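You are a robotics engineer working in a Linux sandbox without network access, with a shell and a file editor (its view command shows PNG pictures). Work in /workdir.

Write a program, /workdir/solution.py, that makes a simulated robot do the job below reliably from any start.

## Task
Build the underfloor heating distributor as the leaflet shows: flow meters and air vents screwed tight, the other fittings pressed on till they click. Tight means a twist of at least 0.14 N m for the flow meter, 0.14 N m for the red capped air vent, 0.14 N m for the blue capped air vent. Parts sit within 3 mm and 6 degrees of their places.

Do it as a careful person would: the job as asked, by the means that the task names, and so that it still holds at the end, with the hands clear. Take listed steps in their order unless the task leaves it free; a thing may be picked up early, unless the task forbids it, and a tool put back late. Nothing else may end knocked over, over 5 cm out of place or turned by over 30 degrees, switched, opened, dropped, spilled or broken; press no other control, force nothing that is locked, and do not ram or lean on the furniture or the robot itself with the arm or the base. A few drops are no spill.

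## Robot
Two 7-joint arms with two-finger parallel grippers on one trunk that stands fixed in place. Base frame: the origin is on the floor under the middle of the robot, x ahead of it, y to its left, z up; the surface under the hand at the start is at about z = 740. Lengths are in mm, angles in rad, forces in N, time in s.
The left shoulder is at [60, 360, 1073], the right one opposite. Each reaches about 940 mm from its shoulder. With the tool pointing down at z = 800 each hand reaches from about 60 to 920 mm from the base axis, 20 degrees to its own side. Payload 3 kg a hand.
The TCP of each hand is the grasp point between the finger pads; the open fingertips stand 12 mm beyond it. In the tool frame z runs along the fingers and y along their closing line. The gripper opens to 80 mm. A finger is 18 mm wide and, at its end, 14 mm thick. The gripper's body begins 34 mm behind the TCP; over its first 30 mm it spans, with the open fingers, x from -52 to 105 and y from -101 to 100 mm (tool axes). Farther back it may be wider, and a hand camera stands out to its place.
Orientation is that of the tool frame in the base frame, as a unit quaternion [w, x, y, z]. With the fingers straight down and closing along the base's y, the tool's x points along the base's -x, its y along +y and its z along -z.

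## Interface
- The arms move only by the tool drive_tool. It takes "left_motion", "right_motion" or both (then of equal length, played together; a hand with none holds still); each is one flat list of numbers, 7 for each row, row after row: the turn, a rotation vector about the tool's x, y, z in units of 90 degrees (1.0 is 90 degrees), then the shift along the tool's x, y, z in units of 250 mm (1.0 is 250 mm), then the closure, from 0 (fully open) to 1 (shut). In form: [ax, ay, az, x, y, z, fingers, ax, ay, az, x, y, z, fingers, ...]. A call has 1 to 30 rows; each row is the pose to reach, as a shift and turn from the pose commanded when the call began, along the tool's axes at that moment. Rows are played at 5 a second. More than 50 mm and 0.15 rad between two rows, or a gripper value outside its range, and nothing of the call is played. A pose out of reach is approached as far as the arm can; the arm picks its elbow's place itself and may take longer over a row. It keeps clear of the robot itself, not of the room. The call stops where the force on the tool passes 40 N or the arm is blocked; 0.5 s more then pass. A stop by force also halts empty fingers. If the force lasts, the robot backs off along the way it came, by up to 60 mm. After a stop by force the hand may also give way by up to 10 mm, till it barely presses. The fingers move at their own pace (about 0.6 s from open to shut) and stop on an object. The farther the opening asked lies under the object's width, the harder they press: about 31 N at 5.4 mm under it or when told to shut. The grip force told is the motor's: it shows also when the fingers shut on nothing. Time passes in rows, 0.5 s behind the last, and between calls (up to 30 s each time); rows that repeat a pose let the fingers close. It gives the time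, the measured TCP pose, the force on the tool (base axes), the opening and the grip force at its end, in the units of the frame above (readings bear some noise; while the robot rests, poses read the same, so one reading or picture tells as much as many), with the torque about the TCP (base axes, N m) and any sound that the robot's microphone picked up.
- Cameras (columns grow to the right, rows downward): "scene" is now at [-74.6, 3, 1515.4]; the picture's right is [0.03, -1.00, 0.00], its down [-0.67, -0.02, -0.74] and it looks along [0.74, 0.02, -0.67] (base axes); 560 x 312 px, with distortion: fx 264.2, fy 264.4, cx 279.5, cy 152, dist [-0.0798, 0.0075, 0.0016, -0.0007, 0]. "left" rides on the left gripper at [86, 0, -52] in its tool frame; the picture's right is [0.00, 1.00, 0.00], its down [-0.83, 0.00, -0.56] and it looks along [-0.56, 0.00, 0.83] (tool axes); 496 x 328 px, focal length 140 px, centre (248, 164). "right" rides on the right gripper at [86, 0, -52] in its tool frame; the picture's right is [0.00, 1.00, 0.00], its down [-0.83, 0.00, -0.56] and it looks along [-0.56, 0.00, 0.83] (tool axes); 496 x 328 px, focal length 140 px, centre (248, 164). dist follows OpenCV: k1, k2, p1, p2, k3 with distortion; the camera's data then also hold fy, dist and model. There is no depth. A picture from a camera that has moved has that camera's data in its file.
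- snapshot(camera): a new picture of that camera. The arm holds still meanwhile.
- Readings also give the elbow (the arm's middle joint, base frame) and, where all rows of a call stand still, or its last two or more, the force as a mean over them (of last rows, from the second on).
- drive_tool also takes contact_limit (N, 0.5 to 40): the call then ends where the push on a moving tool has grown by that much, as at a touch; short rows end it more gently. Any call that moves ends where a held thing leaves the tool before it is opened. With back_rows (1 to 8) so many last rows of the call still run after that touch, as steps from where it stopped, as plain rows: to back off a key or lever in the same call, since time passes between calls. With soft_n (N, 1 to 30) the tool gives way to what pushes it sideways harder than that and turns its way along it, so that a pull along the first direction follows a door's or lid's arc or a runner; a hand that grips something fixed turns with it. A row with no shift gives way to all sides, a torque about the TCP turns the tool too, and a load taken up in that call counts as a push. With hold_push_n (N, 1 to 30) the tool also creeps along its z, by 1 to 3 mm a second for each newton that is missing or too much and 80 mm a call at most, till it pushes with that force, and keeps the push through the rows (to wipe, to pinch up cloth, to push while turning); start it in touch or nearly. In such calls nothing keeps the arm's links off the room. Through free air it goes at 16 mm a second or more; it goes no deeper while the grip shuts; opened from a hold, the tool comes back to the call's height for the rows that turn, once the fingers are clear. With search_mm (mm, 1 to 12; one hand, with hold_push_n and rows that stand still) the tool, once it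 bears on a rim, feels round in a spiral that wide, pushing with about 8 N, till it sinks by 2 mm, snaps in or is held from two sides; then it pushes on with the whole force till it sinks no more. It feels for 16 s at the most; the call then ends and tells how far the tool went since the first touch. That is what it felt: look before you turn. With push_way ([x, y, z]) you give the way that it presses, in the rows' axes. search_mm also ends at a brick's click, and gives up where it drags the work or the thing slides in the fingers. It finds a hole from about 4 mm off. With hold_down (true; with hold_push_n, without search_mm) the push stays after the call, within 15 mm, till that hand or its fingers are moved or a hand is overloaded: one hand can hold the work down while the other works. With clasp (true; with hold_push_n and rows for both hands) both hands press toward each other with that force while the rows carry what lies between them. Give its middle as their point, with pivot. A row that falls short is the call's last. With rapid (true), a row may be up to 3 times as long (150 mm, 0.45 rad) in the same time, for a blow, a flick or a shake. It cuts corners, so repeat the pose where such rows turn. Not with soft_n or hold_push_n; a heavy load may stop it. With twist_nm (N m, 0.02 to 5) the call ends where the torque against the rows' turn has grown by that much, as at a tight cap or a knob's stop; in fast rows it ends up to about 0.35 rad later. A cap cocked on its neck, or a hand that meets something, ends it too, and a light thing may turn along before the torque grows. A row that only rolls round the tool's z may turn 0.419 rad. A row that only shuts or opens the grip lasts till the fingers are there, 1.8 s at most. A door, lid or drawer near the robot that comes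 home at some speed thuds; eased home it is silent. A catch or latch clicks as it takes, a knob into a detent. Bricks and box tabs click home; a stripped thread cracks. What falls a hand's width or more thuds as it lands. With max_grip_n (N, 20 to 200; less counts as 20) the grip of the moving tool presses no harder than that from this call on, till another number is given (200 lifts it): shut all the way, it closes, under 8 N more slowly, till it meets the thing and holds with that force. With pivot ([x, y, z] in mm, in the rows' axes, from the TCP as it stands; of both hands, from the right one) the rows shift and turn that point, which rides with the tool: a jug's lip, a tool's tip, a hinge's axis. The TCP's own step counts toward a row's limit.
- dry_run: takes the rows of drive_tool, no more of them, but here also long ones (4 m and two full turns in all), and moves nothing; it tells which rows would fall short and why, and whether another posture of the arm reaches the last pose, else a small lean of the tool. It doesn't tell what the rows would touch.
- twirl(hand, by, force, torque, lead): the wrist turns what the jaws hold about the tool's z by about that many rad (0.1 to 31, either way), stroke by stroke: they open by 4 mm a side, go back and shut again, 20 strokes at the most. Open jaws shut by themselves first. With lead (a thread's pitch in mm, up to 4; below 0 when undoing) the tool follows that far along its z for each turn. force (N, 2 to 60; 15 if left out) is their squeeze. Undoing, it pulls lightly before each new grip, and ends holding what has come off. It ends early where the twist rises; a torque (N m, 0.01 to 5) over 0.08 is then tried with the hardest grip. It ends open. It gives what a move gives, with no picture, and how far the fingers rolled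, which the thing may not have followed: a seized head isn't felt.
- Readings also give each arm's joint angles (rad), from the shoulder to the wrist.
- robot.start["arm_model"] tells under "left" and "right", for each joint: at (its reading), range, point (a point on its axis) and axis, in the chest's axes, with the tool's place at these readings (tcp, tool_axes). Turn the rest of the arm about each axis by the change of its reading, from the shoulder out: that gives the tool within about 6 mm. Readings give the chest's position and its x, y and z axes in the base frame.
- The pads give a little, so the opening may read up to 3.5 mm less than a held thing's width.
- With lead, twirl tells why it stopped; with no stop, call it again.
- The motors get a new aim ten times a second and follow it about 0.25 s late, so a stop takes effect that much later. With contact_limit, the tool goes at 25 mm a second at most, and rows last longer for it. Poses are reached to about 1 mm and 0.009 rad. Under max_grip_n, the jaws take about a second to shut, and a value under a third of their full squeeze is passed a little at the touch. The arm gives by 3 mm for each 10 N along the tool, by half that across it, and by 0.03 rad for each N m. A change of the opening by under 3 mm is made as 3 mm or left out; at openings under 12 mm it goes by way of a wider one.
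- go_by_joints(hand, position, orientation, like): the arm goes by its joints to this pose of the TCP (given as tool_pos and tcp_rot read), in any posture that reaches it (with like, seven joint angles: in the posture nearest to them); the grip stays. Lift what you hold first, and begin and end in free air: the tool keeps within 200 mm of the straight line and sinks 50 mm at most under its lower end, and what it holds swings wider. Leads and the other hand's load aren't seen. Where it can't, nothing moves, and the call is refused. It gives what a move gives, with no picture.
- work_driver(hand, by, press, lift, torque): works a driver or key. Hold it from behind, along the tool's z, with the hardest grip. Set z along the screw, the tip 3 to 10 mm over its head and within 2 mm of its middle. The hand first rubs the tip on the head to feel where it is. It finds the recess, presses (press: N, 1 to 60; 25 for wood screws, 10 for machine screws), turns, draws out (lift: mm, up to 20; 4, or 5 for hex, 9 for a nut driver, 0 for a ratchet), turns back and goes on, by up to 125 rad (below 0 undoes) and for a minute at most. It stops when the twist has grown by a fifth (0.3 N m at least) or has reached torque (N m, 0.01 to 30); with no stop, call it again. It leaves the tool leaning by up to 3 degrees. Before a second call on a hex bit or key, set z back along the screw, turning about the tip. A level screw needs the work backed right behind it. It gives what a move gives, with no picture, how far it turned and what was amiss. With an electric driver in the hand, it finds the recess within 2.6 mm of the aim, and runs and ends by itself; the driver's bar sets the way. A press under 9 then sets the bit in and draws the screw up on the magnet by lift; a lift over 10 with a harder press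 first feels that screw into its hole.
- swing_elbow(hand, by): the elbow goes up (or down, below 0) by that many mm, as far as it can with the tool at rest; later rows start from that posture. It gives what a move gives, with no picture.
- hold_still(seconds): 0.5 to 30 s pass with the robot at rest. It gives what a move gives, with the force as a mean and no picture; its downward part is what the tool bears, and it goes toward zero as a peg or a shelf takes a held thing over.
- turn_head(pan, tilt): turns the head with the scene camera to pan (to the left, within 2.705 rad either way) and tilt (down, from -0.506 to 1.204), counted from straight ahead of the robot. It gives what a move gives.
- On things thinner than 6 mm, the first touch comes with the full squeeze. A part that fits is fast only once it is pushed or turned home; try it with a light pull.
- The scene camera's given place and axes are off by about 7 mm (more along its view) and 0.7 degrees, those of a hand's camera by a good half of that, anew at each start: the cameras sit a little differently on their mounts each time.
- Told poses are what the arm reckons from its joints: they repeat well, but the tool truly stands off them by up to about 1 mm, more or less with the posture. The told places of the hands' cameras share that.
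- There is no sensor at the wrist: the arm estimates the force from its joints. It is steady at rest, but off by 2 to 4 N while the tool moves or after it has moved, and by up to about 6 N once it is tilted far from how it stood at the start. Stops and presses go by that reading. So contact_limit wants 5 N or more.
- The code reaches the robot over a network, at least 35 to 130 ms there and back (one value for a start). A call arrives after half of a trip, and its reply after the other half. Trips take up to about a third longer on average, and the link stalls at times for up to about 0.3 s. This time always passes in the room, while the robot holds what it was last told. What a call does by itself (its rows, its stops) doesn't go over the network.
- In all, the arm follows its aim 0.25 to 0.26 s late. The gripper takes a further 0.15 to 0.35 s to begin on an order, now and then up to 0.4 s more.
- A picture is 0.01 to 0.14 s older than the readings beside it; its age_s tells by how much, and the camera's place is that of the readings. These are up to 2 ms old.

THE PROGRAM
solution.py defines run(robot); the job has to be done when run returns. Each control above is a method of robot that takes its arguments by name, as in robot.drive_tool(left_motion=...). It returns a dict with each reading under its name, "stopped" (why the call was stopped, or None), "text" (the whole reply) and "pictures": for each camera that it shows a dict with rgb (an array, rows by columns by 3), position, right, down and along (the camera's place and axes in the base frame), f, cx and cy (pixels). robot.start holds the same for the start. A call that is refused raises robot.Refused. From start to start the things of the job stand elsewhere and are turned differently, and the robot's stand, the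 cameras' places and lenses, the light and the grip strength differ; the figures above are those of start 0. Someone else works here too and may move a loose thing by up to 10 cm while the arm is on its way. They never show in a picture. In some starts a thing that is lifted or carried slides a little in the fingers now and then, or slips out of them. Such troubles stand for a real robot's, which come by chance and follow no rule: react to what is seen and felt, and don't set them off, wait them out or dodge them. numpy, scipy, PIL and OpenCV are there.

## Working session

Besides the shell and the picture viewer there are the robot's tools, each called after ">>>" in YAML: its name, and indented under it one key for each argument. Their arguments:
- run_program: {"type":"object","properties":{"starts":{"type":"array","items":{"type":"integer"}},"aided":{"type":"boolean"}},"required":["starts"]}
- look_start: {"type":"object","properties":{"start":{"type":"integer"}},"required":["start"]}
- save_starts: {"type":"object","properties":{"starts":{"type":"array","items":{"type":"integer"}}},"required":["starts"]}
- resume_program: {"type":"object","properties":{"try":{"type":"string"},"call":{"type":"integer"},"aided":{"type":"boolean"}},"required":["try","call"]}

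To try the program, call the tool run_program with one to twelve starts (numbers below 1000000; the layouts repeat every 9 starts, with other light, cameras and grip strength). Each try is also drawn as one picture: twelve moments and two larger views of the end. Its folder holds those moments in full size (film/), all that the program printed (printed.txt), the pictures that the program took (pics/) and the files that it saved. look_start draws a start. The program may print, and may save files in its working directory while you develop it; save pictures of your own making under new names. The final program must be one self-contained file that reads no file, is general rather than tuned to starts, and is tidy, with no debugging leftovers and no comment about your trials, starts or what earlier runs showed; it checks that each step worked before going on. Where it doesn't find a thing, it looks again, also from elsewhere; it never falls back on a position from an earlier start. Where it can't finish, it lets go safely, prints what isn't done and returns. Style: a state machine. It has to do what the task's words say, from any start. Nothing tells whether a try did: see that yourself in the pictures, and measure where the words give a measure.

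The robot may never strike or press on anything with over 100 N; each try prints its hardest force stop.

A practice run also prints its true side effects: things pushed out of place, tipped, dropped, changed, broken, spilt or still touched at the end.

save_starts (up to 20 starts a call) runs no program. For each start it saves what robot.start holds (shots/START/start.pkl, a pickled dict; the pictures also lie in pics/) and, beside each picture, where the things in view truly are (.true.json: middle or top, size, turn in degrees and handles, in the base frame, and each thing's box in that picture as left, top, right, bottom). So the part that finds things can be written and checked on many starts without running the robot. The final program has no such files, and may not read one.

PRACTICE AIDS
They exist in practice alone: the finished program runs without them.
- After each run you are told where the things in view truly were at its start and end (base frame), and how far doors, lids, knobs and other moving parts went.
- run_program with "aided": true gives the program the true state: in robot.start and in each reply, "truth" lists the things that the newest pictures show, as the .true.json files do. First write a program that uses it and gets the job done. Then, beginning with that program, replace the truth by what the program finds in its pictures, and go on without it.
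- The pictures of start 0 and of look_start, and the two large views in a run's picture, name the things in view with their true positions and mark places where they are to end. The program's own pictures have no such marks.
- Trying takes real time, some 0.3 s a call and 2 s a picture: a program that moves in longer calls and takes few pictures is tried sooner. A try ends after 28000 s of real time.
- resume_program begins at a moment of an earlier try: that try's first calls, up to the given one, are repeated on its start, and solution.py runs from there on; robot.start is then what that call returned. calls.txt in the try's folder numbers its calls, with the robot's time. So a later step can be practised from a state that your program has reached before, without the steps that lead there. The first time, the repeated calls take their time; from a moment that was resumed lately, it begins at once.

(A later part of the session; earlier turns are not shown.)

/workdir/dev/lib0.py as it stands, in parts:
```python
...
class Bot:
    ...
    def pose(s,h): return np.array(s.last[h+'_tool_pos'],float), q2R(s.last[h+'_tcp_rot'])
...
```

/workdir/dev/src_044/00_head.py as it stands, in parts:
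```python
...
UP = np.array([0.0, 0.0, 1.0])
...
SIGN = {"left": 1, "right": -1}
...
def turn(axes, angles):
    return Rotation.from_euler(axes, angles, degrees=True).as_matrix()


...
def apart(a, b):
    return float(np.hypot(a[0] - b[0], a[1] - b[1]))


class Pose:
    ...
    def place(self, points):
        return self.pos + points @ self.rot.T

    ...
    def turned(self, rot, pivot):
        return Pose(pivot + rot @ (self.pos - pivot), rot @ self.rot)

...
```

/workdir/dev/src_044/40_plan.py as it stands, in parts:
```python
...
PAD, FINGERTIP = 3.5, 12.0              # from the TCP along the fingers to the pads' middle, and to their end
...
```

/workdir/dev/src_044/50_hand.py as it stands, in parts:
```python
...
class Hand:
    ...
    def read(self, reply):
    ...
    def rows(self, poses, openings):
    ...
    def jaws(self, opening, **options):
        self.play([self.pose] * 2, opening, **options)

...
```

```bash
cd /workdir; cmp solution.py dev/solution_044.py && echo same; cat dev/tq.py; cat dev/build.sh; ls; ls tries 2>/dev/null | tail -30
```

```text
same

def run(robot):
    side = min(SIGN, key=lambda s: robot.start[s + '_opening'])
    hand = Hand(robot, side); hand.asked = 0
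    axis = hand.pose.place(PAD * UP); start = hand.pose; width = hand.opening
    print(side, width, robot.start[side + '_finger_force'], heading(start.rot))
    def at(a): return start.turned(turn('z', a), axis)
    base = 0
    def go(a, b, o):
        poses = [at(x) for x in np.linspace(a, b, int(abs(b - a) / 7) + 2)[1:]]
        r = robot.drive_tool(**hand.rows(poses + poses[-1:] * 2, [o] * (len(poses) + 2))); hand.asked = o; hand.read(r)
        return r[side + '_ft_torque'][2]
    hand.jaws(width + 9); go(0, base, width + 9)
    res = {0: [], 1: []}
    for rep in range(3):
        for shut in (0, 1):
            if shut: hand.jaws(0, max_grip_n=200)
            row = [go(base - 12 * k, base - 12 * k - 12, 0 if shut else width + 9) for k in range(4)]
            res[shut] += row; print(shut, row)
            hand.jaws(width + 9); go(base - 48, base, width + 9)
    print('open %.3f +- %.3f shut %.3f +- %.3f twist %.3f' % (np.mean(res[0]), np.std(res[0]), np.mean(res[1]), np.std(res[1]), np.mean(res[0]) - np.mean(res[1])))
    pic = robot.snapshot(camera=side)
    print([(t['centre'], t['yaw']) for t in pic.get('truth', []) if apart(t['centre'], axis) < 10])
#!/bin/bash
# usage: build.sh [final] | build.sh [extra dev files...]
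cd /workdir/dev
if [ "$1" = final ]; then cat src/*.py > ../solution.py; else
  cat debug.py "$@" > ../devpart.py
  { cat src/*.py; echo; echo 'exec(open("/workdir/devpart.py").read())'; } > ../solution.py
fi
python3 -m py_compile ../solution.py && wc -l ../solution.py
__pycache__
dev
devpart.py
pics
runs
shots
solution.py
start0
v
```

```bash
cd /workdir; grep -n "def screw" -A95 solution.py | head -170; grep -n "TIGHT\|TWIST\|STALL" solution.py
```

```text
1891:    def screw(self):
1892-        """Turns the part stroke by stroke, till three strokes in a row end at the twist of a tight one."""
1893-        hand, part, (first, last) = self.hand, self.move.part, self.move.stroke
1894-        wide, axis, entry = release_opening(part, hand.width), part.pos, hand.pose
1895-        depth = np.clip(self.rise(), 0, PITCH * TURNS)
1896-
1897-        def arc(start, angle, sink=0.0):
1898-            return [start.turned(turn("z", share * angle), axis).shifted(-share * sink * UP)
1899-                    for share in np.linspace(0, 1, int(abs(angle) / 7) + 2)[1:]]
1900-
1901-        stalls, spin, turned = 0, 0.0, 0.0
1902-        while True:
1903-            start, sink = hand.pose, (1.2 if turned < 60 else 0) + PITCH * (spin - last) / 360
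1904-            due = self.turned + spin - last > (TURNS - 0.1) * 360
1905-            free = hand.play(arc(start, last - spin, sink), twist_nm=TWIST if due else 2 * TWIST)
1906-            stalls = 0 if free else stalls + 1
1907-            reached = spin + wrap(hand.pose.yaw - start.yaw)
1908-            turned, self.turned = (angle + max(spin - reached, 10) for angle in (turned, self.turned))
1909-            if stalls == 3 or turned > (TURNS + 2) * 360:
1910-                self.home = True
1911-                return State.RELEASE
1912-            level = entry.shifted(-min(PITCH * turned / 360, depth) * UP)
1913-            back = arc(level.turned(turn("z", reached), axis), first - reached)
1914-            hand.part = None
1915-            hand.play([hand.pose] + back, wide)
1916-            hand.play(back[-1:] * 3, [wide, 0, 0], max_grip_n=200)
1917-            hand.part, spin = part, first
1918-
1919-    def release(self):
1920-        hand, part = self.hand, self.move.part
1921-        hand.let_go(hand.width + 18 if part.name in BARS else release_opening(part, hand.width))
1922-        part.put(Pose(self.seat.pos, part.rot if part.name == "clamp" else self.seat.rot))
1923-        hand.travel(self.world, hand.pose)
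1924-        doubtful = self.fastening() is State.PRESS and (kind_of(part).cocks or not self.home)
1925-        return State.PUSH if doubtful else State.CHECK
1926-
1927-    def push(self):
1928-        """Pushes on the part with the flat of the shut fingers, which rights it if it is cocked."""
1929-        world, move = self.world, self.move
1930-        side, top = pushing_pose(world, move.part, move.side)
1931-        hand = self.take(side)
1932-        hand.travel(world, top, 0)
1933-        hand.feel(top.shifted(-2 * UP), slow=14)
1934-        hand.press(PRESSES[0])
1935-        self.home, self.pushed = abs(hand.pose.pos[2] - top.pos[2]) < 2.5, True
1936-        self.take(move.side).travel(world, move.place, release_opening(move.part, move.width))
1937-        return State.CHECK
1938-
1939-    def check(self):
1940-        """Looks whether the part sits where it should; in doubt, also from elsewhere."""
1941-        world, hand, slot, part = self.world, self.hand, self.move.slot, self.move.part
1942-        fit = settle(part, [hand.look()], LIFT + (ALONG if part.name in BARS else []), world.things)
1943-        if fit.share < 0.35 or abs(fit.pose.pos[2] - part.pos[2]) > 2:
1944-            views = hand.look_twice(world, self.move.place)
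1945-            fit = max((settle(Thing(part.name, part.shifted(rise * UP)), views, SLIDE + LIFT, world.fixtures)
1946-                       for rise in (0, 5, kind_of(part).rim)), key=lambda fit: fit.share)
1947-        if fit.share < 0.3:
1948-            world.lose(part)
1949-            raise Trouble(f"the {part.name} is not in its place")
1950-        if not self.home or fit.pose.pos[2] > self.seat.pos[2] + 3 and not self.pushed:
1951-            print(f"The {part.name} is not home yet.")
1952-            self.spend_try()
1953-            if self.home and self.fastening() is State.PRESS:
1954-                return State.PUSH
1955-            part.put(fit.pose)
1956-            return State.REGRIP
1957-        world.loose.remove(part)
1958-        slot.part.put(slot.seat.shifted(flat(fit.pose.pos - self.seat.pos)))
1959-        slot.filled, self.slot_tries, self.failed, self.asides = True, 0, [], []
1960-        return State.PLAN
1961-
1962-    def regrip(self):
1963-        """Takes hold again of a part that stands on its seat without being home."""
1964-        hand, part = self.hand, self.move.part
1965-        hand.feel(self.target().shifted(part.pos - self.seat.pos))
1966-        hand.jaws(0, max_grip_n=200)
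1967-        hand.part, self.pecks = part, pecks(kind_of(part))
1968-        return State.INSERT
1969-
1970-    # ---- setbacks
1971-
1972-    def free_hand(self):
1973-        """Puts the held part back where it was taken from; tells whether it was left on its seat instead."""
1974-        hand = self.hand
1975-        if self.at_seat() and (hand.lost_hold() or not self.lift_off()):
1976-            self.release()
1977-            return True
1978-        if hand.lost_hold():
1979-            self.world.lose(hand.part)
1980-            hand.let_go(hand.width + SPARE)
1981-        else:
1982-            hand.travel(self.world, self.taken)
1983-            self.put_down(self.taken)
1984-        return False
1985-
1986-    def recover(self):
1457:TWIST = 0.22                    # N m; a stroke that meets this much has found its part tight
1905:            free = hand.play(arc(start, last - spin, sink), twist_nm=TWIST if due else 2 * TWIST)
```

```bash
cd /workdir; ls runs | tail -24; cat dev/lc.py; cat dev/t65.py; grep -n "twist_nm" runs/044_start129/calls.txt | cut -c1-200 | awk 'NR%1==0' | tail -60
```

```text
042_start81
042_start82
043_start110
043_start111
043_start112
043_start113
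043_start114
043_start115
043_start116
043_start117
043_start118
043_start119
044_start120
044_start121
044_start122
044_start123
044_start124
044_start125
044_start126
044_start127
044_start128
044_start129
045_start118
046_start119
import sys,re
run,a,b=sys.argv[1],int(sys.argv[2]),int(sys.argv[3]); drop=sys.argv[4] if len(sys.argv)>4 else 'zzzz'
for l in open('/workdir/runs/%s/log.txt'%run):
    m=re.match(r'\s*\S+ c(\d+) ',l)
    if m and a<=int(m[1])<=b and not re.search(drop,l) and '->' not in l[:30]:
        l=re.sub(r'\s+',' ',l.strip()); l=re.sub(r'joints.*','',l); l=l.replace("'contact_limit': ",'cl').replace("'max_grip_n': ",'g').replace('[ ','[')
        print(l.split(' ',1)[1][:300])
import re,sys,glob
import numpy as np
res={}
for f in sorted(sum((glob.glob('/workdir/runs/%s*/log.txt'%a) for a in sys.argv[1:]),[])):
    name=None; out=[]
    for l in open(f):
        m=re.search(r'MOVE (\w+) (.*?) \[(.*?)\]',l)
        if m: name=m.group(2); pos=np.array(m.group(3).split(),float); y0=h0=h1=hp=None; screwed=False
        m=re.search(r'drive \w \d+ (\{.*?\})? *\[(.*?)\] \[(.*?)\] o (\S+)',l)
        if m:
            yaw=float(m.group(3).split()[0]); hp=np.array(m.group(2).split(),float)
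            if ' PICK ' in l and 'max_grip' in l: h0=yaw
            if ' INSERT ' in l: h1=yaw
            if ' SCREW ' in l: screwed=True; seat=hp
        if ' look ' in l and name and name.split()[-1] in ('meter','vent'):
            ts=[(np.array([float(a),float(b)]),float(y)) for a,b,y in re.findall(r'\[(\S+), (\S+)\] z\S+ tilt \S+ yaw (\S+)',l)]
            if ts and ' PICK ' in l: y0=min(ts,key=lambda t:np.hypot(*(t[0]-pos[:2])))[1]
            if ts and ' CHECK ' in l and screwed and None not in (y0,h0,h1):
                y1=min(ts,key=lambda t:np.hypot(*(t[0]-seat[:2])))[1]
                over=(y0+h1-h0-y1+180)%360-180; out.append('%s %.0f'%(name.split()[-1],over)); res.setdefault(name.split()[-1],[]).append(round(over)); screwed=False
    print(f.split('/')[-2],out)
for k,v in res.items(): print(k,sorted(v))
```

```bash
cd /workdir; sed -n 1440,1475p solution.py; grep -n "class Hand" -A150 solution.py | head -230
```

```text
        views = []
        for pose in (goal.shifted(45 * across), goal):
            self.travel(world, pose, opening)
            views.append(self.look())
        return views


# ---------------------------------------------------------------- the state machine

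# Poses of the left hand, mirrored for the right: x, y, height over the table, yaw, lean and roll.
SURVEY_POSES = ((560, 260, 160, 0, 0, 0), (760, 130, 190, 0, 10, 0), (760, 400, 180, 0, 10, 0),
                (720, 330, 160, 70, 0, 0), (720, 260, 160, -80, 0, 0), (560, 200, 140, -70, -20, 0),
                (520, 180, 120, 0, -25, 0), (520, 280, 130, 0, 0, 25), (520, 160, 130, 0, 0, -25),
                (560, 220, 120, 60, 15, 0))
PARKED = (450, 480, 210, 0, 0, 0)
TABLE = 740.0                   # about; the cameras measure it
PITCH, TURNS = 2.0, 3.0         # of the threads
TWIST = 0.22                    # N m; a stroke that meets this much has found its part tight
PRESSES = (28, 33)              # N
HIGH = 300.0                    # over the table; there an arm may swing freely
SLOT_TRIES, ALL_TRIES = 30, 80  # setbacks and moves aside that one slot and the whole job may take
DEAD_ENDS = 3

State = Enum("State", "SURVEY PLAN AIM PICK CARRY LAY INSERT PRESS SCREW RELEASE PUSH CHECK REGRIP FIND RECOVER END")


class Hopeless(Exception):
    """The job cannot be finished."""


def aligned(place, hold, seat, kind):
    """The tool's pose near a planned one that puts a held part squarely into its seat."""
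    rot = swing((place @ hold).rot[:, 2], seat.rot[:, 2]) @ place.rot
    if not kind.round:
        rot = turn("z", wrap(seat.yaw - (Pose(place.pos, rot) @ hold).yaw, 180)) @ rot
    return Pose(seat.pos - rot @ hold.pos, rot)
1321:class Hand:
1322-    def __init__(self, robot, side):
1323-        self.robot, self.side = robot, side
1324-        self.mount, self.tint = np.zeros(6), None               # of its camera
1325-        self.asked, self.clicked = 80.0, False                  # the opening; whether a part was heard to go home
1326-        self.part, self.hold, self.width = None, None, 0.0      # what it holds, and that thing's pose in the tool
1327-        self.read(robot.start)
1328-
1329-    def read(self, reply):
1330-        w, *xyz = reply[f"{self.side}_tcp_rot"]
1331-        self.pose = Pose(vec(*reply[f"{self.side}_tool_pos"]), Rotation.from_quat([*xyz, w]).as_matrix())
1332-        self.opening = reply[f"{self.side}_opening"]
1333-        self.stopped, self.text = reply.get("stopped") or "", reply["text"]
1334-        self.clicked = "snap" in self.text or self.clicked and "pop" not in self.text
1335-        if self.part:
1336-            self.part.put(self.pose @ self.hold)
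1337-            if self.lost_hold():
1338-                raise Trouble(f"the {self.part.name} slipped out of the fingers")
1339-
1340-    def rows(self, poses, openings):
1341-        rows, turned = [], np.zeros(3)
1342-        for pose, opening in zip(poses, openings):
1343-            step = self.pose.inverse() @ pose
1344-            short = Rotation.from_matrix(step.rot).as_rotvec(degrees=True)      # past half a turn, go on the same way
1345-            turned = min(short, short - 360 * unit(short + 1e-12), key=lambda way: np.linalg.norm(way - turned))
1346-            rows += [*turned / 90, *step.pos / 250, 1 - opening / 80]
1347-        return {f"{self.side}_motion": [float(value) for value in rows]}
1348-
1349-    def play(self, poses, openings=None, **options):
1350-        """Moves through poses; tells whether it got to their end without a stop."""
1351-        openings = np.broadcast_to(self.asked if openings is None else openings, len(poses))
1352-        for first in range(0, len(poses), 30):
1353-            part = slice(first, first + 30)
1354-            self.asked = openings[part][-1]
1355-            self.read(self.robot.drive_tool(**self.rows(poses[part], openings[part]), **options))
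1356-            if self.stopped:
1357-                return False
1358-        return True
1359-
1360-    def reach(self, poses, openings=None, **options):
1361-        """Like play, for motions that are of no use where the arm falls short of their end."""
1362-        ended = self.play(poses, openings, **options)
1363-        if ended and self.cramped() and not self.pose.near(poses[-1], 4, 3):
1364-            raise Trouble(f"the {self.side} arm falls short")
1365-        return ended
1366-
1367-    def cramped(self):
1368-        return "out of reach" in self.text
1369-
1370-    def unwind(self, height):
1371-        """Rises to a height, and takes the arm from there back to the posture that it began in."""
1372-        place, rot, angles = (self.robot.start[f"{self.side}_{key}"] for key in ("tool_pos", "tcp_rot", "joint angles"))
1373-        goal = self.pose.at_height(height).shifted(vec(-30, 0, 0))
1374-        for _ in range(3):
1375-            self.play(stepped([self.pose, goal], 30)[:30])
1376-            if self.pose.pos[2] > height - 30:
1377-                self.read(self.robot.go_by_joints(hand=self.side, position=place, orientation=rot, like=angles))
1378-                break
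1379-            goal = midway(goal, Pose(goal.pos, DOWN))
1380-
1381-    def lost_hold(self):
1382-        return self.opening < self.width - 6 or "left the tool" in self.stopped
1383-
1384-    def first_miss(self, poses):
1385-        """The first of a series of poses that the arm would fall short of; None if it reaches them all."""
1386-        try:
1387-            text = self.robot.dry_run(**self.rows(poses, [self.asked] * len(poses)))["text"]
1388-        except self.robot.Refused:
1389-            return poses[-1]
1390-        return poses[int(re.search(r"row (\d+)", text)[1]) - 1] if "short by" in text else None
1391-
1392-    def jaws(self, opening, **options):
1393-        self.play([self.pose] * 2, opening, **options)
1394-
1395-    def let_go(self, opening):
1396-        self.part = None
1397-        self.jaws(min(opening, 80))
1398-
1399-    def travel(self, world, goal, opening=None, backing=0.0):
1400-        """Goes over all things toward a goal, if need be backing out first, and stops at the safe height above it."""
1401-        opening, start = self.asked if opening is None else opening, backed(self.pose, backing)
1402-        cloud, floor, pace, margin, corners = gripper_points(max(opening, self.asked)), CRUISE, 42, MARGIN, ()
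1403-        if self.part:
1404-            cloud = np.vstack([gripper_points(self.width), self.hold.place(self.part.shape.frame)])
1405-            floor, pace = LOW, 28
1406-            if self.part.name in BARS:
1407-                floor = margin = 2 * MARGIN
1408-            else:
1409-                corners = detour(world.board, start.pos, goal.pos)
1410-        poses = stepped([self.pose, start], pace) if backing else []
1411-        poses += route(world.terrain(self.part), self.side, start, goal, cloud, world.table + floor, pace, margin,
1412-                       corners)
1413-        rising = [apart(pose.pos, self.pose.pos) < 0.01 and pose is not poses[-1] for pose in poses]
1414-        if not self.reach(poses, np.where(np.cumprod(rising), self.asked, opening)):
1415-            raise Trouble(f"the {self.side} hand was stopped on its way")
1416-
1417-    def feel(self, goal, limit=8.0, slow=0.0, way=UP):
1418-        """Lines up with a goal and goes to it against a way, for the last mm slowly; tells whether it touched."""
1419-        distance = max((self.pose.pos - goal.pos) @ way, 0.0)
1420-        slow = min(slow, distance)
1421-        above, near = goal.shifted(distance * way), goal.shifted(slow * way)
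1422-        poses = stepped([self.pose, above], 10) + [above] + stepped([above, near], 15) + stepped([near, goal], 2)
1423-        return not self.reach(poses, contact_limit=limit)
1424-
1425-    def press(self, force):
1426-        """Pushes down with a force. Under load the arm gives way outward, so the push is aimed inward."""
1427-        way = unit(UP + SLANT * unit(flat(self.pose.pos - shoulder(self.side))))
1428-        self.feel(self.pose.shifted(-40 * way), force, slow=40, way=way)
1429-
1430-    def look(self):
1431-        picture = self.robot.snapshot(camera=self.side)["pictures"][self.side]
1432-        fingers = [Thing("finger", self.pose @ Pose(vec(0, way * self.opening / 2, 0), np.diag([way, way, 1.0])))
1433-                   for way in (1, -1)]
1434-        return View(picture, self.mount, self.tint, fingers)
1435-
1436-    def look_twice(self, world, goal, opening=None):
1437-        """Views from beside a goal and from over it, which together tell heights."""
1438-        across = unit(flat(goal.rot[:, 1]))
1439-        across *= np.sign(across @ (shoulder(self.side) - goal.pos))
1440-        views = []
1441-        for pose in (goal.shifted(45 * across), goal):
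1442-            self.travel(world, pose, opening)
1443-            views.append(self.look())
1444-        return views
1445-
1446-
1447-# ---------------------------------------------------------------- the state machine
1448-
1449-# Poses of the left hand, mirrored for the right: x, y, height over the table, yaw, lean and roll.
1450-SURVEY_POSES = ((560, 260, 160, 0, 0, 0), (760, 130, 190, 0, 10, 0), (760, 400, 180, 0, 10, 0),
1451-                (720, 330, 160, 70, 0, 0), (720, 260, 160, -80, 0, 0), (560, 200, 140, -70, -20, 0),
1452-                (520, 180, 120, 0, -25, 0), (520, 280, 130, 0, 0, 25), (520, 160, 130, 0, 0, -25),
1453-                (560, 220, 120, 60, 15, 0))
1454-PARKED = (450, 480, 210, 0, 0, 0)
1455-TABLE = 740.0                   # about; the cameras measure it
1456-PITCH, TURNS = 2.0, 3.0         # of the threads
1457-TWIST = 0.22                    # N m; a stroke that meets this much has found its part tight
1458-PRESSES = (28, 33)              # N
1459-HIGH = 300.0                    # over the table; there an arm may swing freely
1460-SLOT_TRIES, ALL_TRIES = 30, 80  # setbacks and moves aside that one slot and the whole job may take
1461-DEAD_ENDS = 3
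1462-
1463-State = Enum("State", "SURVEY PLAN AIM PICK CARRY LAY INSERT PRESS SCREW RELEASE PUSH CHECK REGRIP FIND RECOVER END")
1464-
1465-
1466-class Hopeless(Exception):
1467-    """The job cannot be finished."""
1468-
1469-
1470-def aligned(place, hold, seat, kind):
1471-    """The tool's pose near a planned one that puts a held part squarely into its seat."""
```

```bash
cd /workdir; ls runs/046_start119 runs/044_start129; cat runs/046_start119/printed.txt; cat runs/045_start118/printed.txt; head -5 runs/044_start129/calls.txt | cut -c1-250; python3 dev/lc.py 043_start119 415 446
```

```text
runs/044_start129:
calls.txt
film
film.png
pics
printed.txt
solution.py

runs/046_start119:
calls.txt
film
film.png
log.txt
pics
printed.txt
solution.py
right 28.6 39.8 112.68385433011527
0 [0.14, 0.16, 0.11, 0.17]
1 [0.46, 0.59, 0.83, 0.52]
0 [0.31, 0.18, 0.3, 0.18]
1 [0.41, 0.59, 0.9, 0.6]
0 [0.09, 0.2, 0.03, 0.23]
1 [0.56, 0.45, 0.78, 0.43]
open 0.175 +- 0.077 shut 0.593 +- 0.155 twist -0.418
[([710.0, -154.0, 837.0], -90.0)]
left 14.0 35.9 -73.89521277349581
0 [-0.12, 0.04, 0.12, 0.03]
1 [0.23, 0.15, 0.27, 0.17]
0 [0.07, 0.01, 0.09, -0.04]
1 [0.35, 0.13, 0.23, 0.19]
0 [-0.13, -0.13, -0.12, -0.05]
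1 [0.33, 0.09, 0.28, 0.23]
0 [-0.17, -0.08, -0.13, -0.23]
1 [0.44, 0.19, 0.27, 0.17]
open -0.053 +- 0.099 shut 0.233 +- 0.087 twist -0.285
[([806.0, 23.0, 870.0], -117.0)]
1 4.0 s drive_tool
2 9.0 s drive_tool
3 9.0 s snapshot
4 11.4 s drive_tool
5 11.5 s snapshot
c415 SCREW drive r 3 {g200} [710.3 -154.9 845.9] [119.5 0.8 -0.2] o 28.4 F [0.2, 1.5, 1.1] Tz 0.18
c416 SCREW drive r 18 {'twist_nm': 0.44} [710.8 -154.7 845.1] [-1. 0.8 -0.2] o 28.4 F [0.0, -0.1, 2.6] Tz 0.37
c417 SCREW drive r 19 [711.1 -154.8 844.1] [120.3 0.1 -0.2] o 37.4 F [0.8, 0.2, 1.4] Tz 0.2
c418 SCREW drive r 3 {g200} [710.7 -155.1 844.3] [119. 0.3 0.3] o 28.6 F [0.5, 0.6, -1.2] Tz 0.1
c419 SCREW drive r 18 {'twist_nm': 0.44} [710.1 -155.1 843.3] [-0.9 0.5 0.3] o 28.6 F [0.2, -0.8, 0.4] Tz 0.0
c420 SCREW drive r 19 [711.1 -154.7 844.3] [119.5 0.3 -0.1] o 37.6 F [0.3, 0.5, 1.5] Tz 0.07
c421 SCREW drive r 3 {g200} [710.7 -154.9 844.1] [119.5 0.5 0.3] o 28.4 F [-1.4, 0.7, 0.4] Tz 0.25
c422 SCREW drive r 18 {'twist_nm': 0.44} [710.7 -155.1 843.7] [-0.7 0.5 0.3] o 28.4 F [1.2, -0.6, 0.4] Tz 0.1
c423 SCREW drive r 19 [710.7 -155.2 843.2] [119.7 0.5 -0.1] o 37.4 F [0.6, 0.4, 1.1] Tz 0.2
c424 SCREW drive r 3 {g200} [710.7 -155.1 843.3] [119.7 0.5 -0.2] o 28.4 F [0.6, 0.7, 1.1] Tz 0.24
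c425 SCREW drive r 18 {'twist_nm': 0.44} [710.6 -154.9 842.8] [-0.7 0.3 -0.1] o 28.4 F [-0.7, -0.4, 0.7] Tz 0.36
c426 SCREW drive r 19 [710.6 -155. 842. ] [119.7 0.1 0.2] o 37.4 F [-1.1, -0.7, 0.4] Tz 0.26
c427 SCREW drive r 3 {g200} [711. -155.3 842.9] [119.5 0.6 -0.1] o 28.6 F [0.6, -1.5, 2.1] Tz 0.21
c428 SCREW drive r 18 {'twist_nm': 0.44} [710.5 -154.8 842.4] [-0.8 0.6 0. ] o 28.6 F [-2.6, 0.3, 0.6] Tz 0.09
c429 SCREW drive r 19 [710.5 -154.7 842.1] [119.9 0.2 0.1] o 37.6 F [-0.4, 0.3, -0.5] Tz 0.17
c430 SCREW drive r 3 {g200} [710.6 -154.8 842.2] [119.2 0.2 0.1] o 28.4 F [-0.4, -0.4, -0.4] Tz 0.3
c431 SCREW drive r 18 {'twist_nm': 0.44} [710.8 -154.9 841.7] [-1. 0.2 0.1] o 28.4 F [0.0, 0.6, -0.6] Tz 0.17
c432 SCREW drive r 19 [710.8 -155.2 842. ] [119.8 0.8 0. ] o 37.4 F [0.5, 0.0, 0.3] Tz 0.16
c433 SCREW drive r 3 {g200} [710.6 -154.9 842.1] [119.2 0.3 0.3] o 28.4 F [-1.9, 0.8, 0.6] Tz 0.18
c434 SCREW drive r 18 {'twist_nm': 0.22} [710.8 -154.9 841.9] [77.3 0.3 0.2] o 28.4 F [0.2, 1.6, 0.8] Tz 0.15 ['stopped in row 8 (right hand): the torque grew by the amount asked']
c435 SCREW drive r 7 [710.6 -155.3 842.3] [119.8 0.5 0.1] o 37.4 F [1.6, 1.7, 0.2] Tz 0.08
c436 SCREW drive r 3 {g200} [710.6 -154.9 842.4] [119.6 0.5 0. ] o 28.4 F [1.6, 1.3, 0.2] Tz 0.16
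c437 SCREW drive r 18 {'twist_nm': 0.22} [710.6 -154.9 842.4] [113.7 0.6 -0. ] o 28.4 F [0.0, 2.4, 0.8] Tz -0.02 ['stopped in row 3 (right hand): the torque grew by the amount asked']
c438 SCREW drive r 2 [710.8 -154.7 842.4] [119.6 0.5 0. ] o 37.4 F [-0.4, 0.0, 0.8] Tz 0.25
c439 SCREW drive r 3 {g200} [711.1 -155.9 842.6] [119.5 0.5 0. ] o 28.6 F [1.0, 0.4, 0.5] Tz 0.18
c440 SCREW drive r 18 {'twist_nm': 0.22} [711. -156.1 842.6] [112.7 0.5 -0.1] o 28.6 F [-0.7, 0.8, 0.7] Tz 0.2 ['stopped in row 3 (right hand): the torque grew by the amount asked']
c440 SCREW rise 0.3
c441 RELEASE drive r 2 [711. -156.1 842.5] [112.7 0.5 -0.1] o 37.6 F [-0.7, 0.4, 0.2] Tz 0.38
c442 RELEASE drive r 5 [710.6 -155.6 889.5] [112.7 0.5 -0.1] o 37.6 F [0.1, 1.0, 0.1] Tz 0.18
c443 CHECK look 96 blue capped ai [710.0, -155.0] z812.0 tilt 0 yaw -86.0
c443 CHECK fit blue vent [710.5 -154.7 811.8] tilt 0.0 yaw -0.1 moved [0. 0. -0.1] n 83 share 0.94 1
c444 PLAN drive r 21 [451.6 -481.6 950.7] [0.1 0. 0.3] o 79.7 F [-0.6, -0.1, 0.6] Tz 0.03
c445 PLAN dry_run every row is in reach
c445 PLAN MOVE left red vent [755.1 196.6 739.9] tilt 0.0 yaw 4.6 pick [755. 197.5 770.3][-85.4 15. -0. ] place [582.7 125.6 770.3][-60. 15. -0.] ASIDE score 6.8 
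c446 PICK drive l 20 [754.1 197. 866.9] [-85.7 14.9 0. ] o 43.0 F [-0.6, 0.0, 2.5] Tz -0.12
```

```bash
cd /workdir/dev; cat > tq2.py <<'EOF'

def run(robot):
    side = min(SIGN, key=lambda s: robot.start[s + '_opening'])
    hand = Hand(robot, side); hand.asked = 0
    axis = hand.pose.place(PAD * UP); width = hand.opening
    def tz(n=16):
        v = [robot.hold_still(seconds=0.5)[side + '_ft_torque'][2] for _ in range(n)]
        return '%.3f +- %.3f' % (np.mean(v), np.std(v))
    def yaw():
        pic = robot.snapshot(camera=side)
        return [t['yaw'] for t in pic.get('truth', []) if apart(t['centre'], axis) < 10]
    hand.jaws(width + 9); print('open', tz(), yaw())
    hand.jaws(0, max_grip_n=200); print('shut', tz(), yaw())
    for k in range(14):
        r = robot.drive_tool(**{side + '_motion': [0, 0, 1 / 90, 0, 0, 0, 1] * 2}); hand.read(r)
        print(k, '%.1f' % hand.pose.yaw, hand.opening, tz(), yaw())
    hand.jaws(width + 9); print('open', tz(), yaw())
EOF
./build.sh tq2.py
```

```text
2004 ../solution.py
```

>>> resume_program:
  try: "043_start119"
  call: 440
  aided: true

```text
start 119: the program ran to its end; ended at 1331 s after 306 calls; force stops 0; side effects: none; picture: runs/047_start119/film.png
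truly, at the start (base frame, mm): red banded manifold bar middle [930.0, 258.0, 778.0], turned -90.0 degrees; blue banded manifold bar middle [930.0, -267.0, 778.0], turned -90.0 degrees; bar clamp middle [560.0, 254.0, 747.0], turned -105.0 degrees; bar clamp middle [564.0, 328.0, 747.0], turned -60.0 degrees; bar clamp middle [689.0, -292.0, 747.0], turned -74.0 degrees; bar clamp middle [631.0, -473.0, 747.0], turned -113.0 degrees; flow meter middle [835.0, 139.0, 769.0], turned -78.0 degrees; flow meter middle [849.0, 243.0, 769.0], turned -121.0 degrees; flow meter middle [848.0, 378.0, 769.0], turned -58.0 degrees; valve actuator middle [828.0, -186.0, 765.0], turned -123.0 degrees; valve actuator middle [738.0, -198.0, 765.0], turned -87.0 degrees; valve actuator middle [858.0, -429.0, 765.0], turned -69.0 degrees; red capped air vent middle [755.0, 197.0, 764.0], turned -126.0 degrees; blue capped air vent middle [650.0, -234.0, 764.0], turned -88.0 degrees; red dial thermometer middle [801.0, 320.0, 751.0], turned -81.0 degrees; blue dial thermometer middle [795.0, -263.0, 751.0], turned -126.0 degrees
truly, at the end (base frame, mm): red banded manifold bar middle [806.0, -3.0, 820.0], turned -90.0 degrees; blue banded manifold bar middle [710.0, -2.0, 792.0], turned -90.0 degrees; bar clamp middle [806.0, 63.0, 848.0], turned -90.0 degrees; bar clamp middle [710.0, 63.0, 820.0], turned -90.0 degrees; bar clamp middle [710.0, -113.0, 820.0], turned -90.0 degrees; bar clamp middle [806.0, -113.0, 848.0], turned -90.0 degrees; flow meter middle [806.0, -26.0, 870.0], turned -68.0 degrees; flow meter middle [806.0, -74.0, 870.0], turned -118.0 degrees; flow meter middle [806.0, 22.0, 870.0], turned -54.0 degrees; valve actuator middle [710.0, -25.0, 838.0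], turned -129.0 degrees; valve actuator middle [710.0, -73.0, 838.0], turned -107.0 degrees; valve actuator middle [710.0, 23.0, 838.0], turned -112.0 degrees; red capped air vent middle [755.0, 197.0, 764.0], turned -126.0 degrees; blue capped air vent middle [710.0, -155.0, 837.0], turned -90.0 degrees; red dial thermometer middle [801.0, 320.0, 751.0], turned -81.0 degrees; blue dial thermometer middle [795.0, -263.0, 751.0], turned -126.0 degrees
open 0.378 +- 0.008 [-86.0]
shut 0.375 +- 0.008 [-86.0]
0 -67.4 28.6 0.472 +- 0.055 [-86.0]
1 -68.5 28.6 0.415 +- 0.060 [-86.0]
2 -69.5 28.6 0.361 +- 0.056 [-87.0]
3 -70.5 28.6 0.341 +- 0.074 [-88.0]
4 -71.6 28.6 0.292 +- 0.063 [-88.0]
5 -72.5 28.6 0.341 +- 0.074 [-89.0]
6 -73.6 28.6 0.314 +- 0.068 [-89.0]
7 -74.6 28.6 0.348 +- 0.086 [-90.0]
8 -75.5 28.4 0.476 +- 0.096 [-90.0]
9 -76.4 28.4 0.567 +- 0.128 [-90.0]
10 -77.2 28.4 0.412 +- 0.141 [-90.0]
11 -78.0 28.4 0.403 +- 0.124 [-90.0]
12 -79.0 28.4 0.400 +- 0.140 [-90.0]
13 -80.0 28.3 0.339 +- 0.130 [-90.0]
open 0.245 +- 0.011 [-90.0]
```

```bash
cd /workdir/dev; cat > tq3.py <<'EOF'

def run(robot):
    side = min(SIGN, key=lambda s: robot.start[s + '_opening'])
    hand = Hand(robot, side); hand.asked = 0
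    axis = hand.pose.place(PAD * UP); start = hand.pose; width = hand.opening
    def at(a): return start.turned(turn('z', a), axis)
    def yaw():
        pic = robot.snapshot(camera=side)
        return [t['yaw'] for t in pic.get('truth', []) if apart(t['centre'], axis) < 10]
    def go(a, b, o):
        poses = [at(x) for x in np.linspace(a, b, int(abs(b - a) / 7) + 2)[1:]]
        r = robot.drive_tool(**hand.rows(poses + poses[-1:] * 2, [o] * (len(poses) + 2))); hand.asked = o; hand.read(r)
        return r
    hand.jaws(width + 9); print('open', yaw())
    for grip in (20, 20, 25, 30, 200, 200):
        hand.jaws(0, max_grip_n=grip); hand.jaws(0)
        r = go(0, -25, 0)
        hand.jaws(width + 9)
        print(grip, r[side + '_finger_force'], r[side + '_ft_torque'][2], r['stopped'], yaw(), 'crack' in r['text'])
        go(-25, 0, width + 9)
EOF
./build.sh tq3.py
```

```text
2004 ../solution.py
```

>>> resume_program:
  try: "043_start119"
  call: 440
  aided: true

```text
start 119: the program ran to its end; ended at 1070 s after 38 calls; force stops 0; side effects: none; picture: runs/048_start119/film.png
truly, at the start (base frame, mm): red banded manifold bar middle [930.0, 258.0, 778.0], turned -90.0 degrees; blue banded manifold bar middle [930.0, -267.0, 778.0], turned -90.0 degrees; bar clamp middle [560.0, 254.0, 747.0], turned -105.0 degrees; bar clamp middle [564.0, 328.0, 747.0], turned -60.0 degrees; bar clamp middle [689.0, -292.0, 747.0], turned -74.0 degrees; bar clamp middle [631.0, -473.0, 747.0], turned -113.0 degrees; flow meter middle [835.0, 139.0, 769.0], turned -78.0 degrees; flow meter middle [849.0, 243.0, 769.0], turned -121.0 degrees; flow meter middle [848.0, 378.0, 769.0], turned -58.0 degrees; valve actuator middle [828.0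, -186.0, 765.0], turned -123.0 degrees; valve actuator middle [738.0, -198.0, 765.0], turned -87.0 degrees; valve actuator middle [858.0, -429.0, 765.0], turned -69.0 degrees; red capped air vent middle [755.0, 197.0, 764.0], turned -126.0 degrees; blue capped air vent middle [650.0, -234.0, 764.0], turned -88.0 degrees; red dial thermometer middle [801.0, 320.0, 751.0], turned -81.0 degrees; blue dial thermometer middle [795.0, -263.0, 751.0], turned -126.0 degrees
truly, at the end (base frame, mm): red banded manifold bar middle [806.0, -3.0, 820.0], turned -90.0 degrees; blue banded manifold bar middle [710.0, -1.0, 792.0], turned -90.0 degrees; bar clamp middle [806.0, 63.0, 848.0], turned -90.0 degrees; bar clamp middle [710.0, 63.0, 820.0], turned -90.0 degrees; bar clamp middle [710.0, -113.0, 820.0], turned -90.0 degrees; bar clamp middle [806.0, -113.0, 848.0], turned -90.0 degrees; flow meter middle [806.0, -26.0, 870.0], turned -68.0 degrees; flow meter middle [806.0, -74.0, 870.0], turned -118.0 degrees; flow meter middle [806.0, 22.0, 870.0], turned -54.0 degrees; valve actuator middle [710.0, -24.0, 838.0], turned -129.0 degrees; valve actuator middle [710.0, -72.0, 838.0], turned -107.0 degrees; valve actuator middle [710.0, 24.0, 838.0], turned -112.0 degrees; red capped air vent middle [755.0, 197.0, 764.0], turned -126.0 degrees; blue capped air vent middle [710.0, -154.0, 837.0], turned -90.0 degrees; red dial thermometer middle [801.0, 320.0, 751.0], turned -81.0 degrees; blue dial thermometer middle [795.0, -263.0, 751.0], turned -126.0 degrees
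open [-86.0]
20 19.9 0.43 None [-90.0] False
20 20.3 0.37 None [-90.0] False
25 24.3 0.48 None [-90.0] False
30 28.4 0.51 None [-90.0] False
200 39.6 0.56 None [-90.0] False
200 39.7 0.63 None [-90.0] False
```

```bash
cd /workdir; cp dev/solution_044.py solution.py
```

```text
(no output)
```

```bash
cd /workdir/dev; grep -n "stroke" src/40_plan.py src/60_machine.py; grep -n "def free_stroke\|def stroke" -A22 src/40_plan.py | head -60; cat ed.py
```

```text
src/40_plan.py:111:    stroke: tuple = (0, 0)  # where a stroke of screwing begins and ends, as spins from the place
src/40_plan.py:148:        if slot and kind_of(part).screwed:          # the strokes need room to both sides
src/60_machine.py:13:TWIST = 0.22                    # N m; a stroke that meets this much has found its part tight
src/60_machine.py:241:            poses += [move.place.turned(turn("z", spin), move.slot.seat.pos) for spin in move.stroke if spin]
src/60_machine.py:448:        """Turns the part stroke by stroke, till three strokes in a row end at the twist of a tight one."""
src/60_machine.py:449:        hand, part, (first, last) = self.hand, self.move.part, self.move.stroke
def sub(fn,a,b,n=1):
    s=open(fn).read(); assert s.count(a)>=1,(fn,a); assert n==0 or s.count(a)==n,(fn,a,s.count(a)); open(fn,'w').write(s.replace(a,b))
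def cut(fn,a,b,new):
    s=open(fn).read(); i=s.index(a); j=s.index(b,i) if b else len(s); open(fn,'w').write(s[:i]+new+s[j:])
H,S,C,F,W,P,A,M=['/workdir/dev/src/%s.py'%x for x in ('00_head','10_shapes','20_camera','30_fit','35_world','40_plan','50_hand','60_machine')]
```

```bash
cd /workdir/dev; sed -n 140,165p src/40_plan.py; grep -h "SCREW drive" ../runs/043_start11*/log.txt | grep twist_nm | awk '{print $6}' | sort -n | uniq -c
```

```text
    def moves(self, frames, slot=None, promise=0.0):
        """The best moves into these frames; a promise tells what each frame is worth."""
        if not self.grips:
            return []
        world, part, picks, places = self.world, self.part, self.picks, combined(frames, self.grips)
        worth = ease(world, world.terrain(part), self.side, places, release_opening(part, self.width)) + promise
        back = ahead = np.zeros(worth.shape)
        if slot and kind_of(part).screwed:          # the strokes need room to both sides
            back, ahead = (np.cumprod([np.roll(worth, way * k, 1) > 0.5 for k in range(1, 5)], 0).sum(0)
                           for way in (-1, 1))
            worth = np.where((ahead >= 2) & (back + ahead >= 3), worth + 0.6 * (back + ahead - 8), -np.inf)
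        moves = []
        for g in np.flatnonzero(np.isfinite(worth).any(1)):
            scores = self.scores[g, :, None] + worth[g]
            scores -= 0.008 * abs(heading(picks.rot[g])[:, None] - heading(places.rot[g]))
            for i, j in zip(*np.unravel_index(np.argsort(-scores, None)[:6], scores.shape)):
                if np.isfinite(scores[i, j]):
                    moves.append(Move(self.side, part, part.inverse() @ Pose(picks.pos[g, i], picks.rot[g, i]),
                                      Pose(places.pos[g, j], places.rot[g, j]), self.width, self.rough, slot,
                                      scores[i, j], (SPIN_STEP * back[g, j], -SPIN_STEP * ahead[g, j])))
        return moves


def upright_grips(kind):
    if kind is KINDS["bar"]:
```

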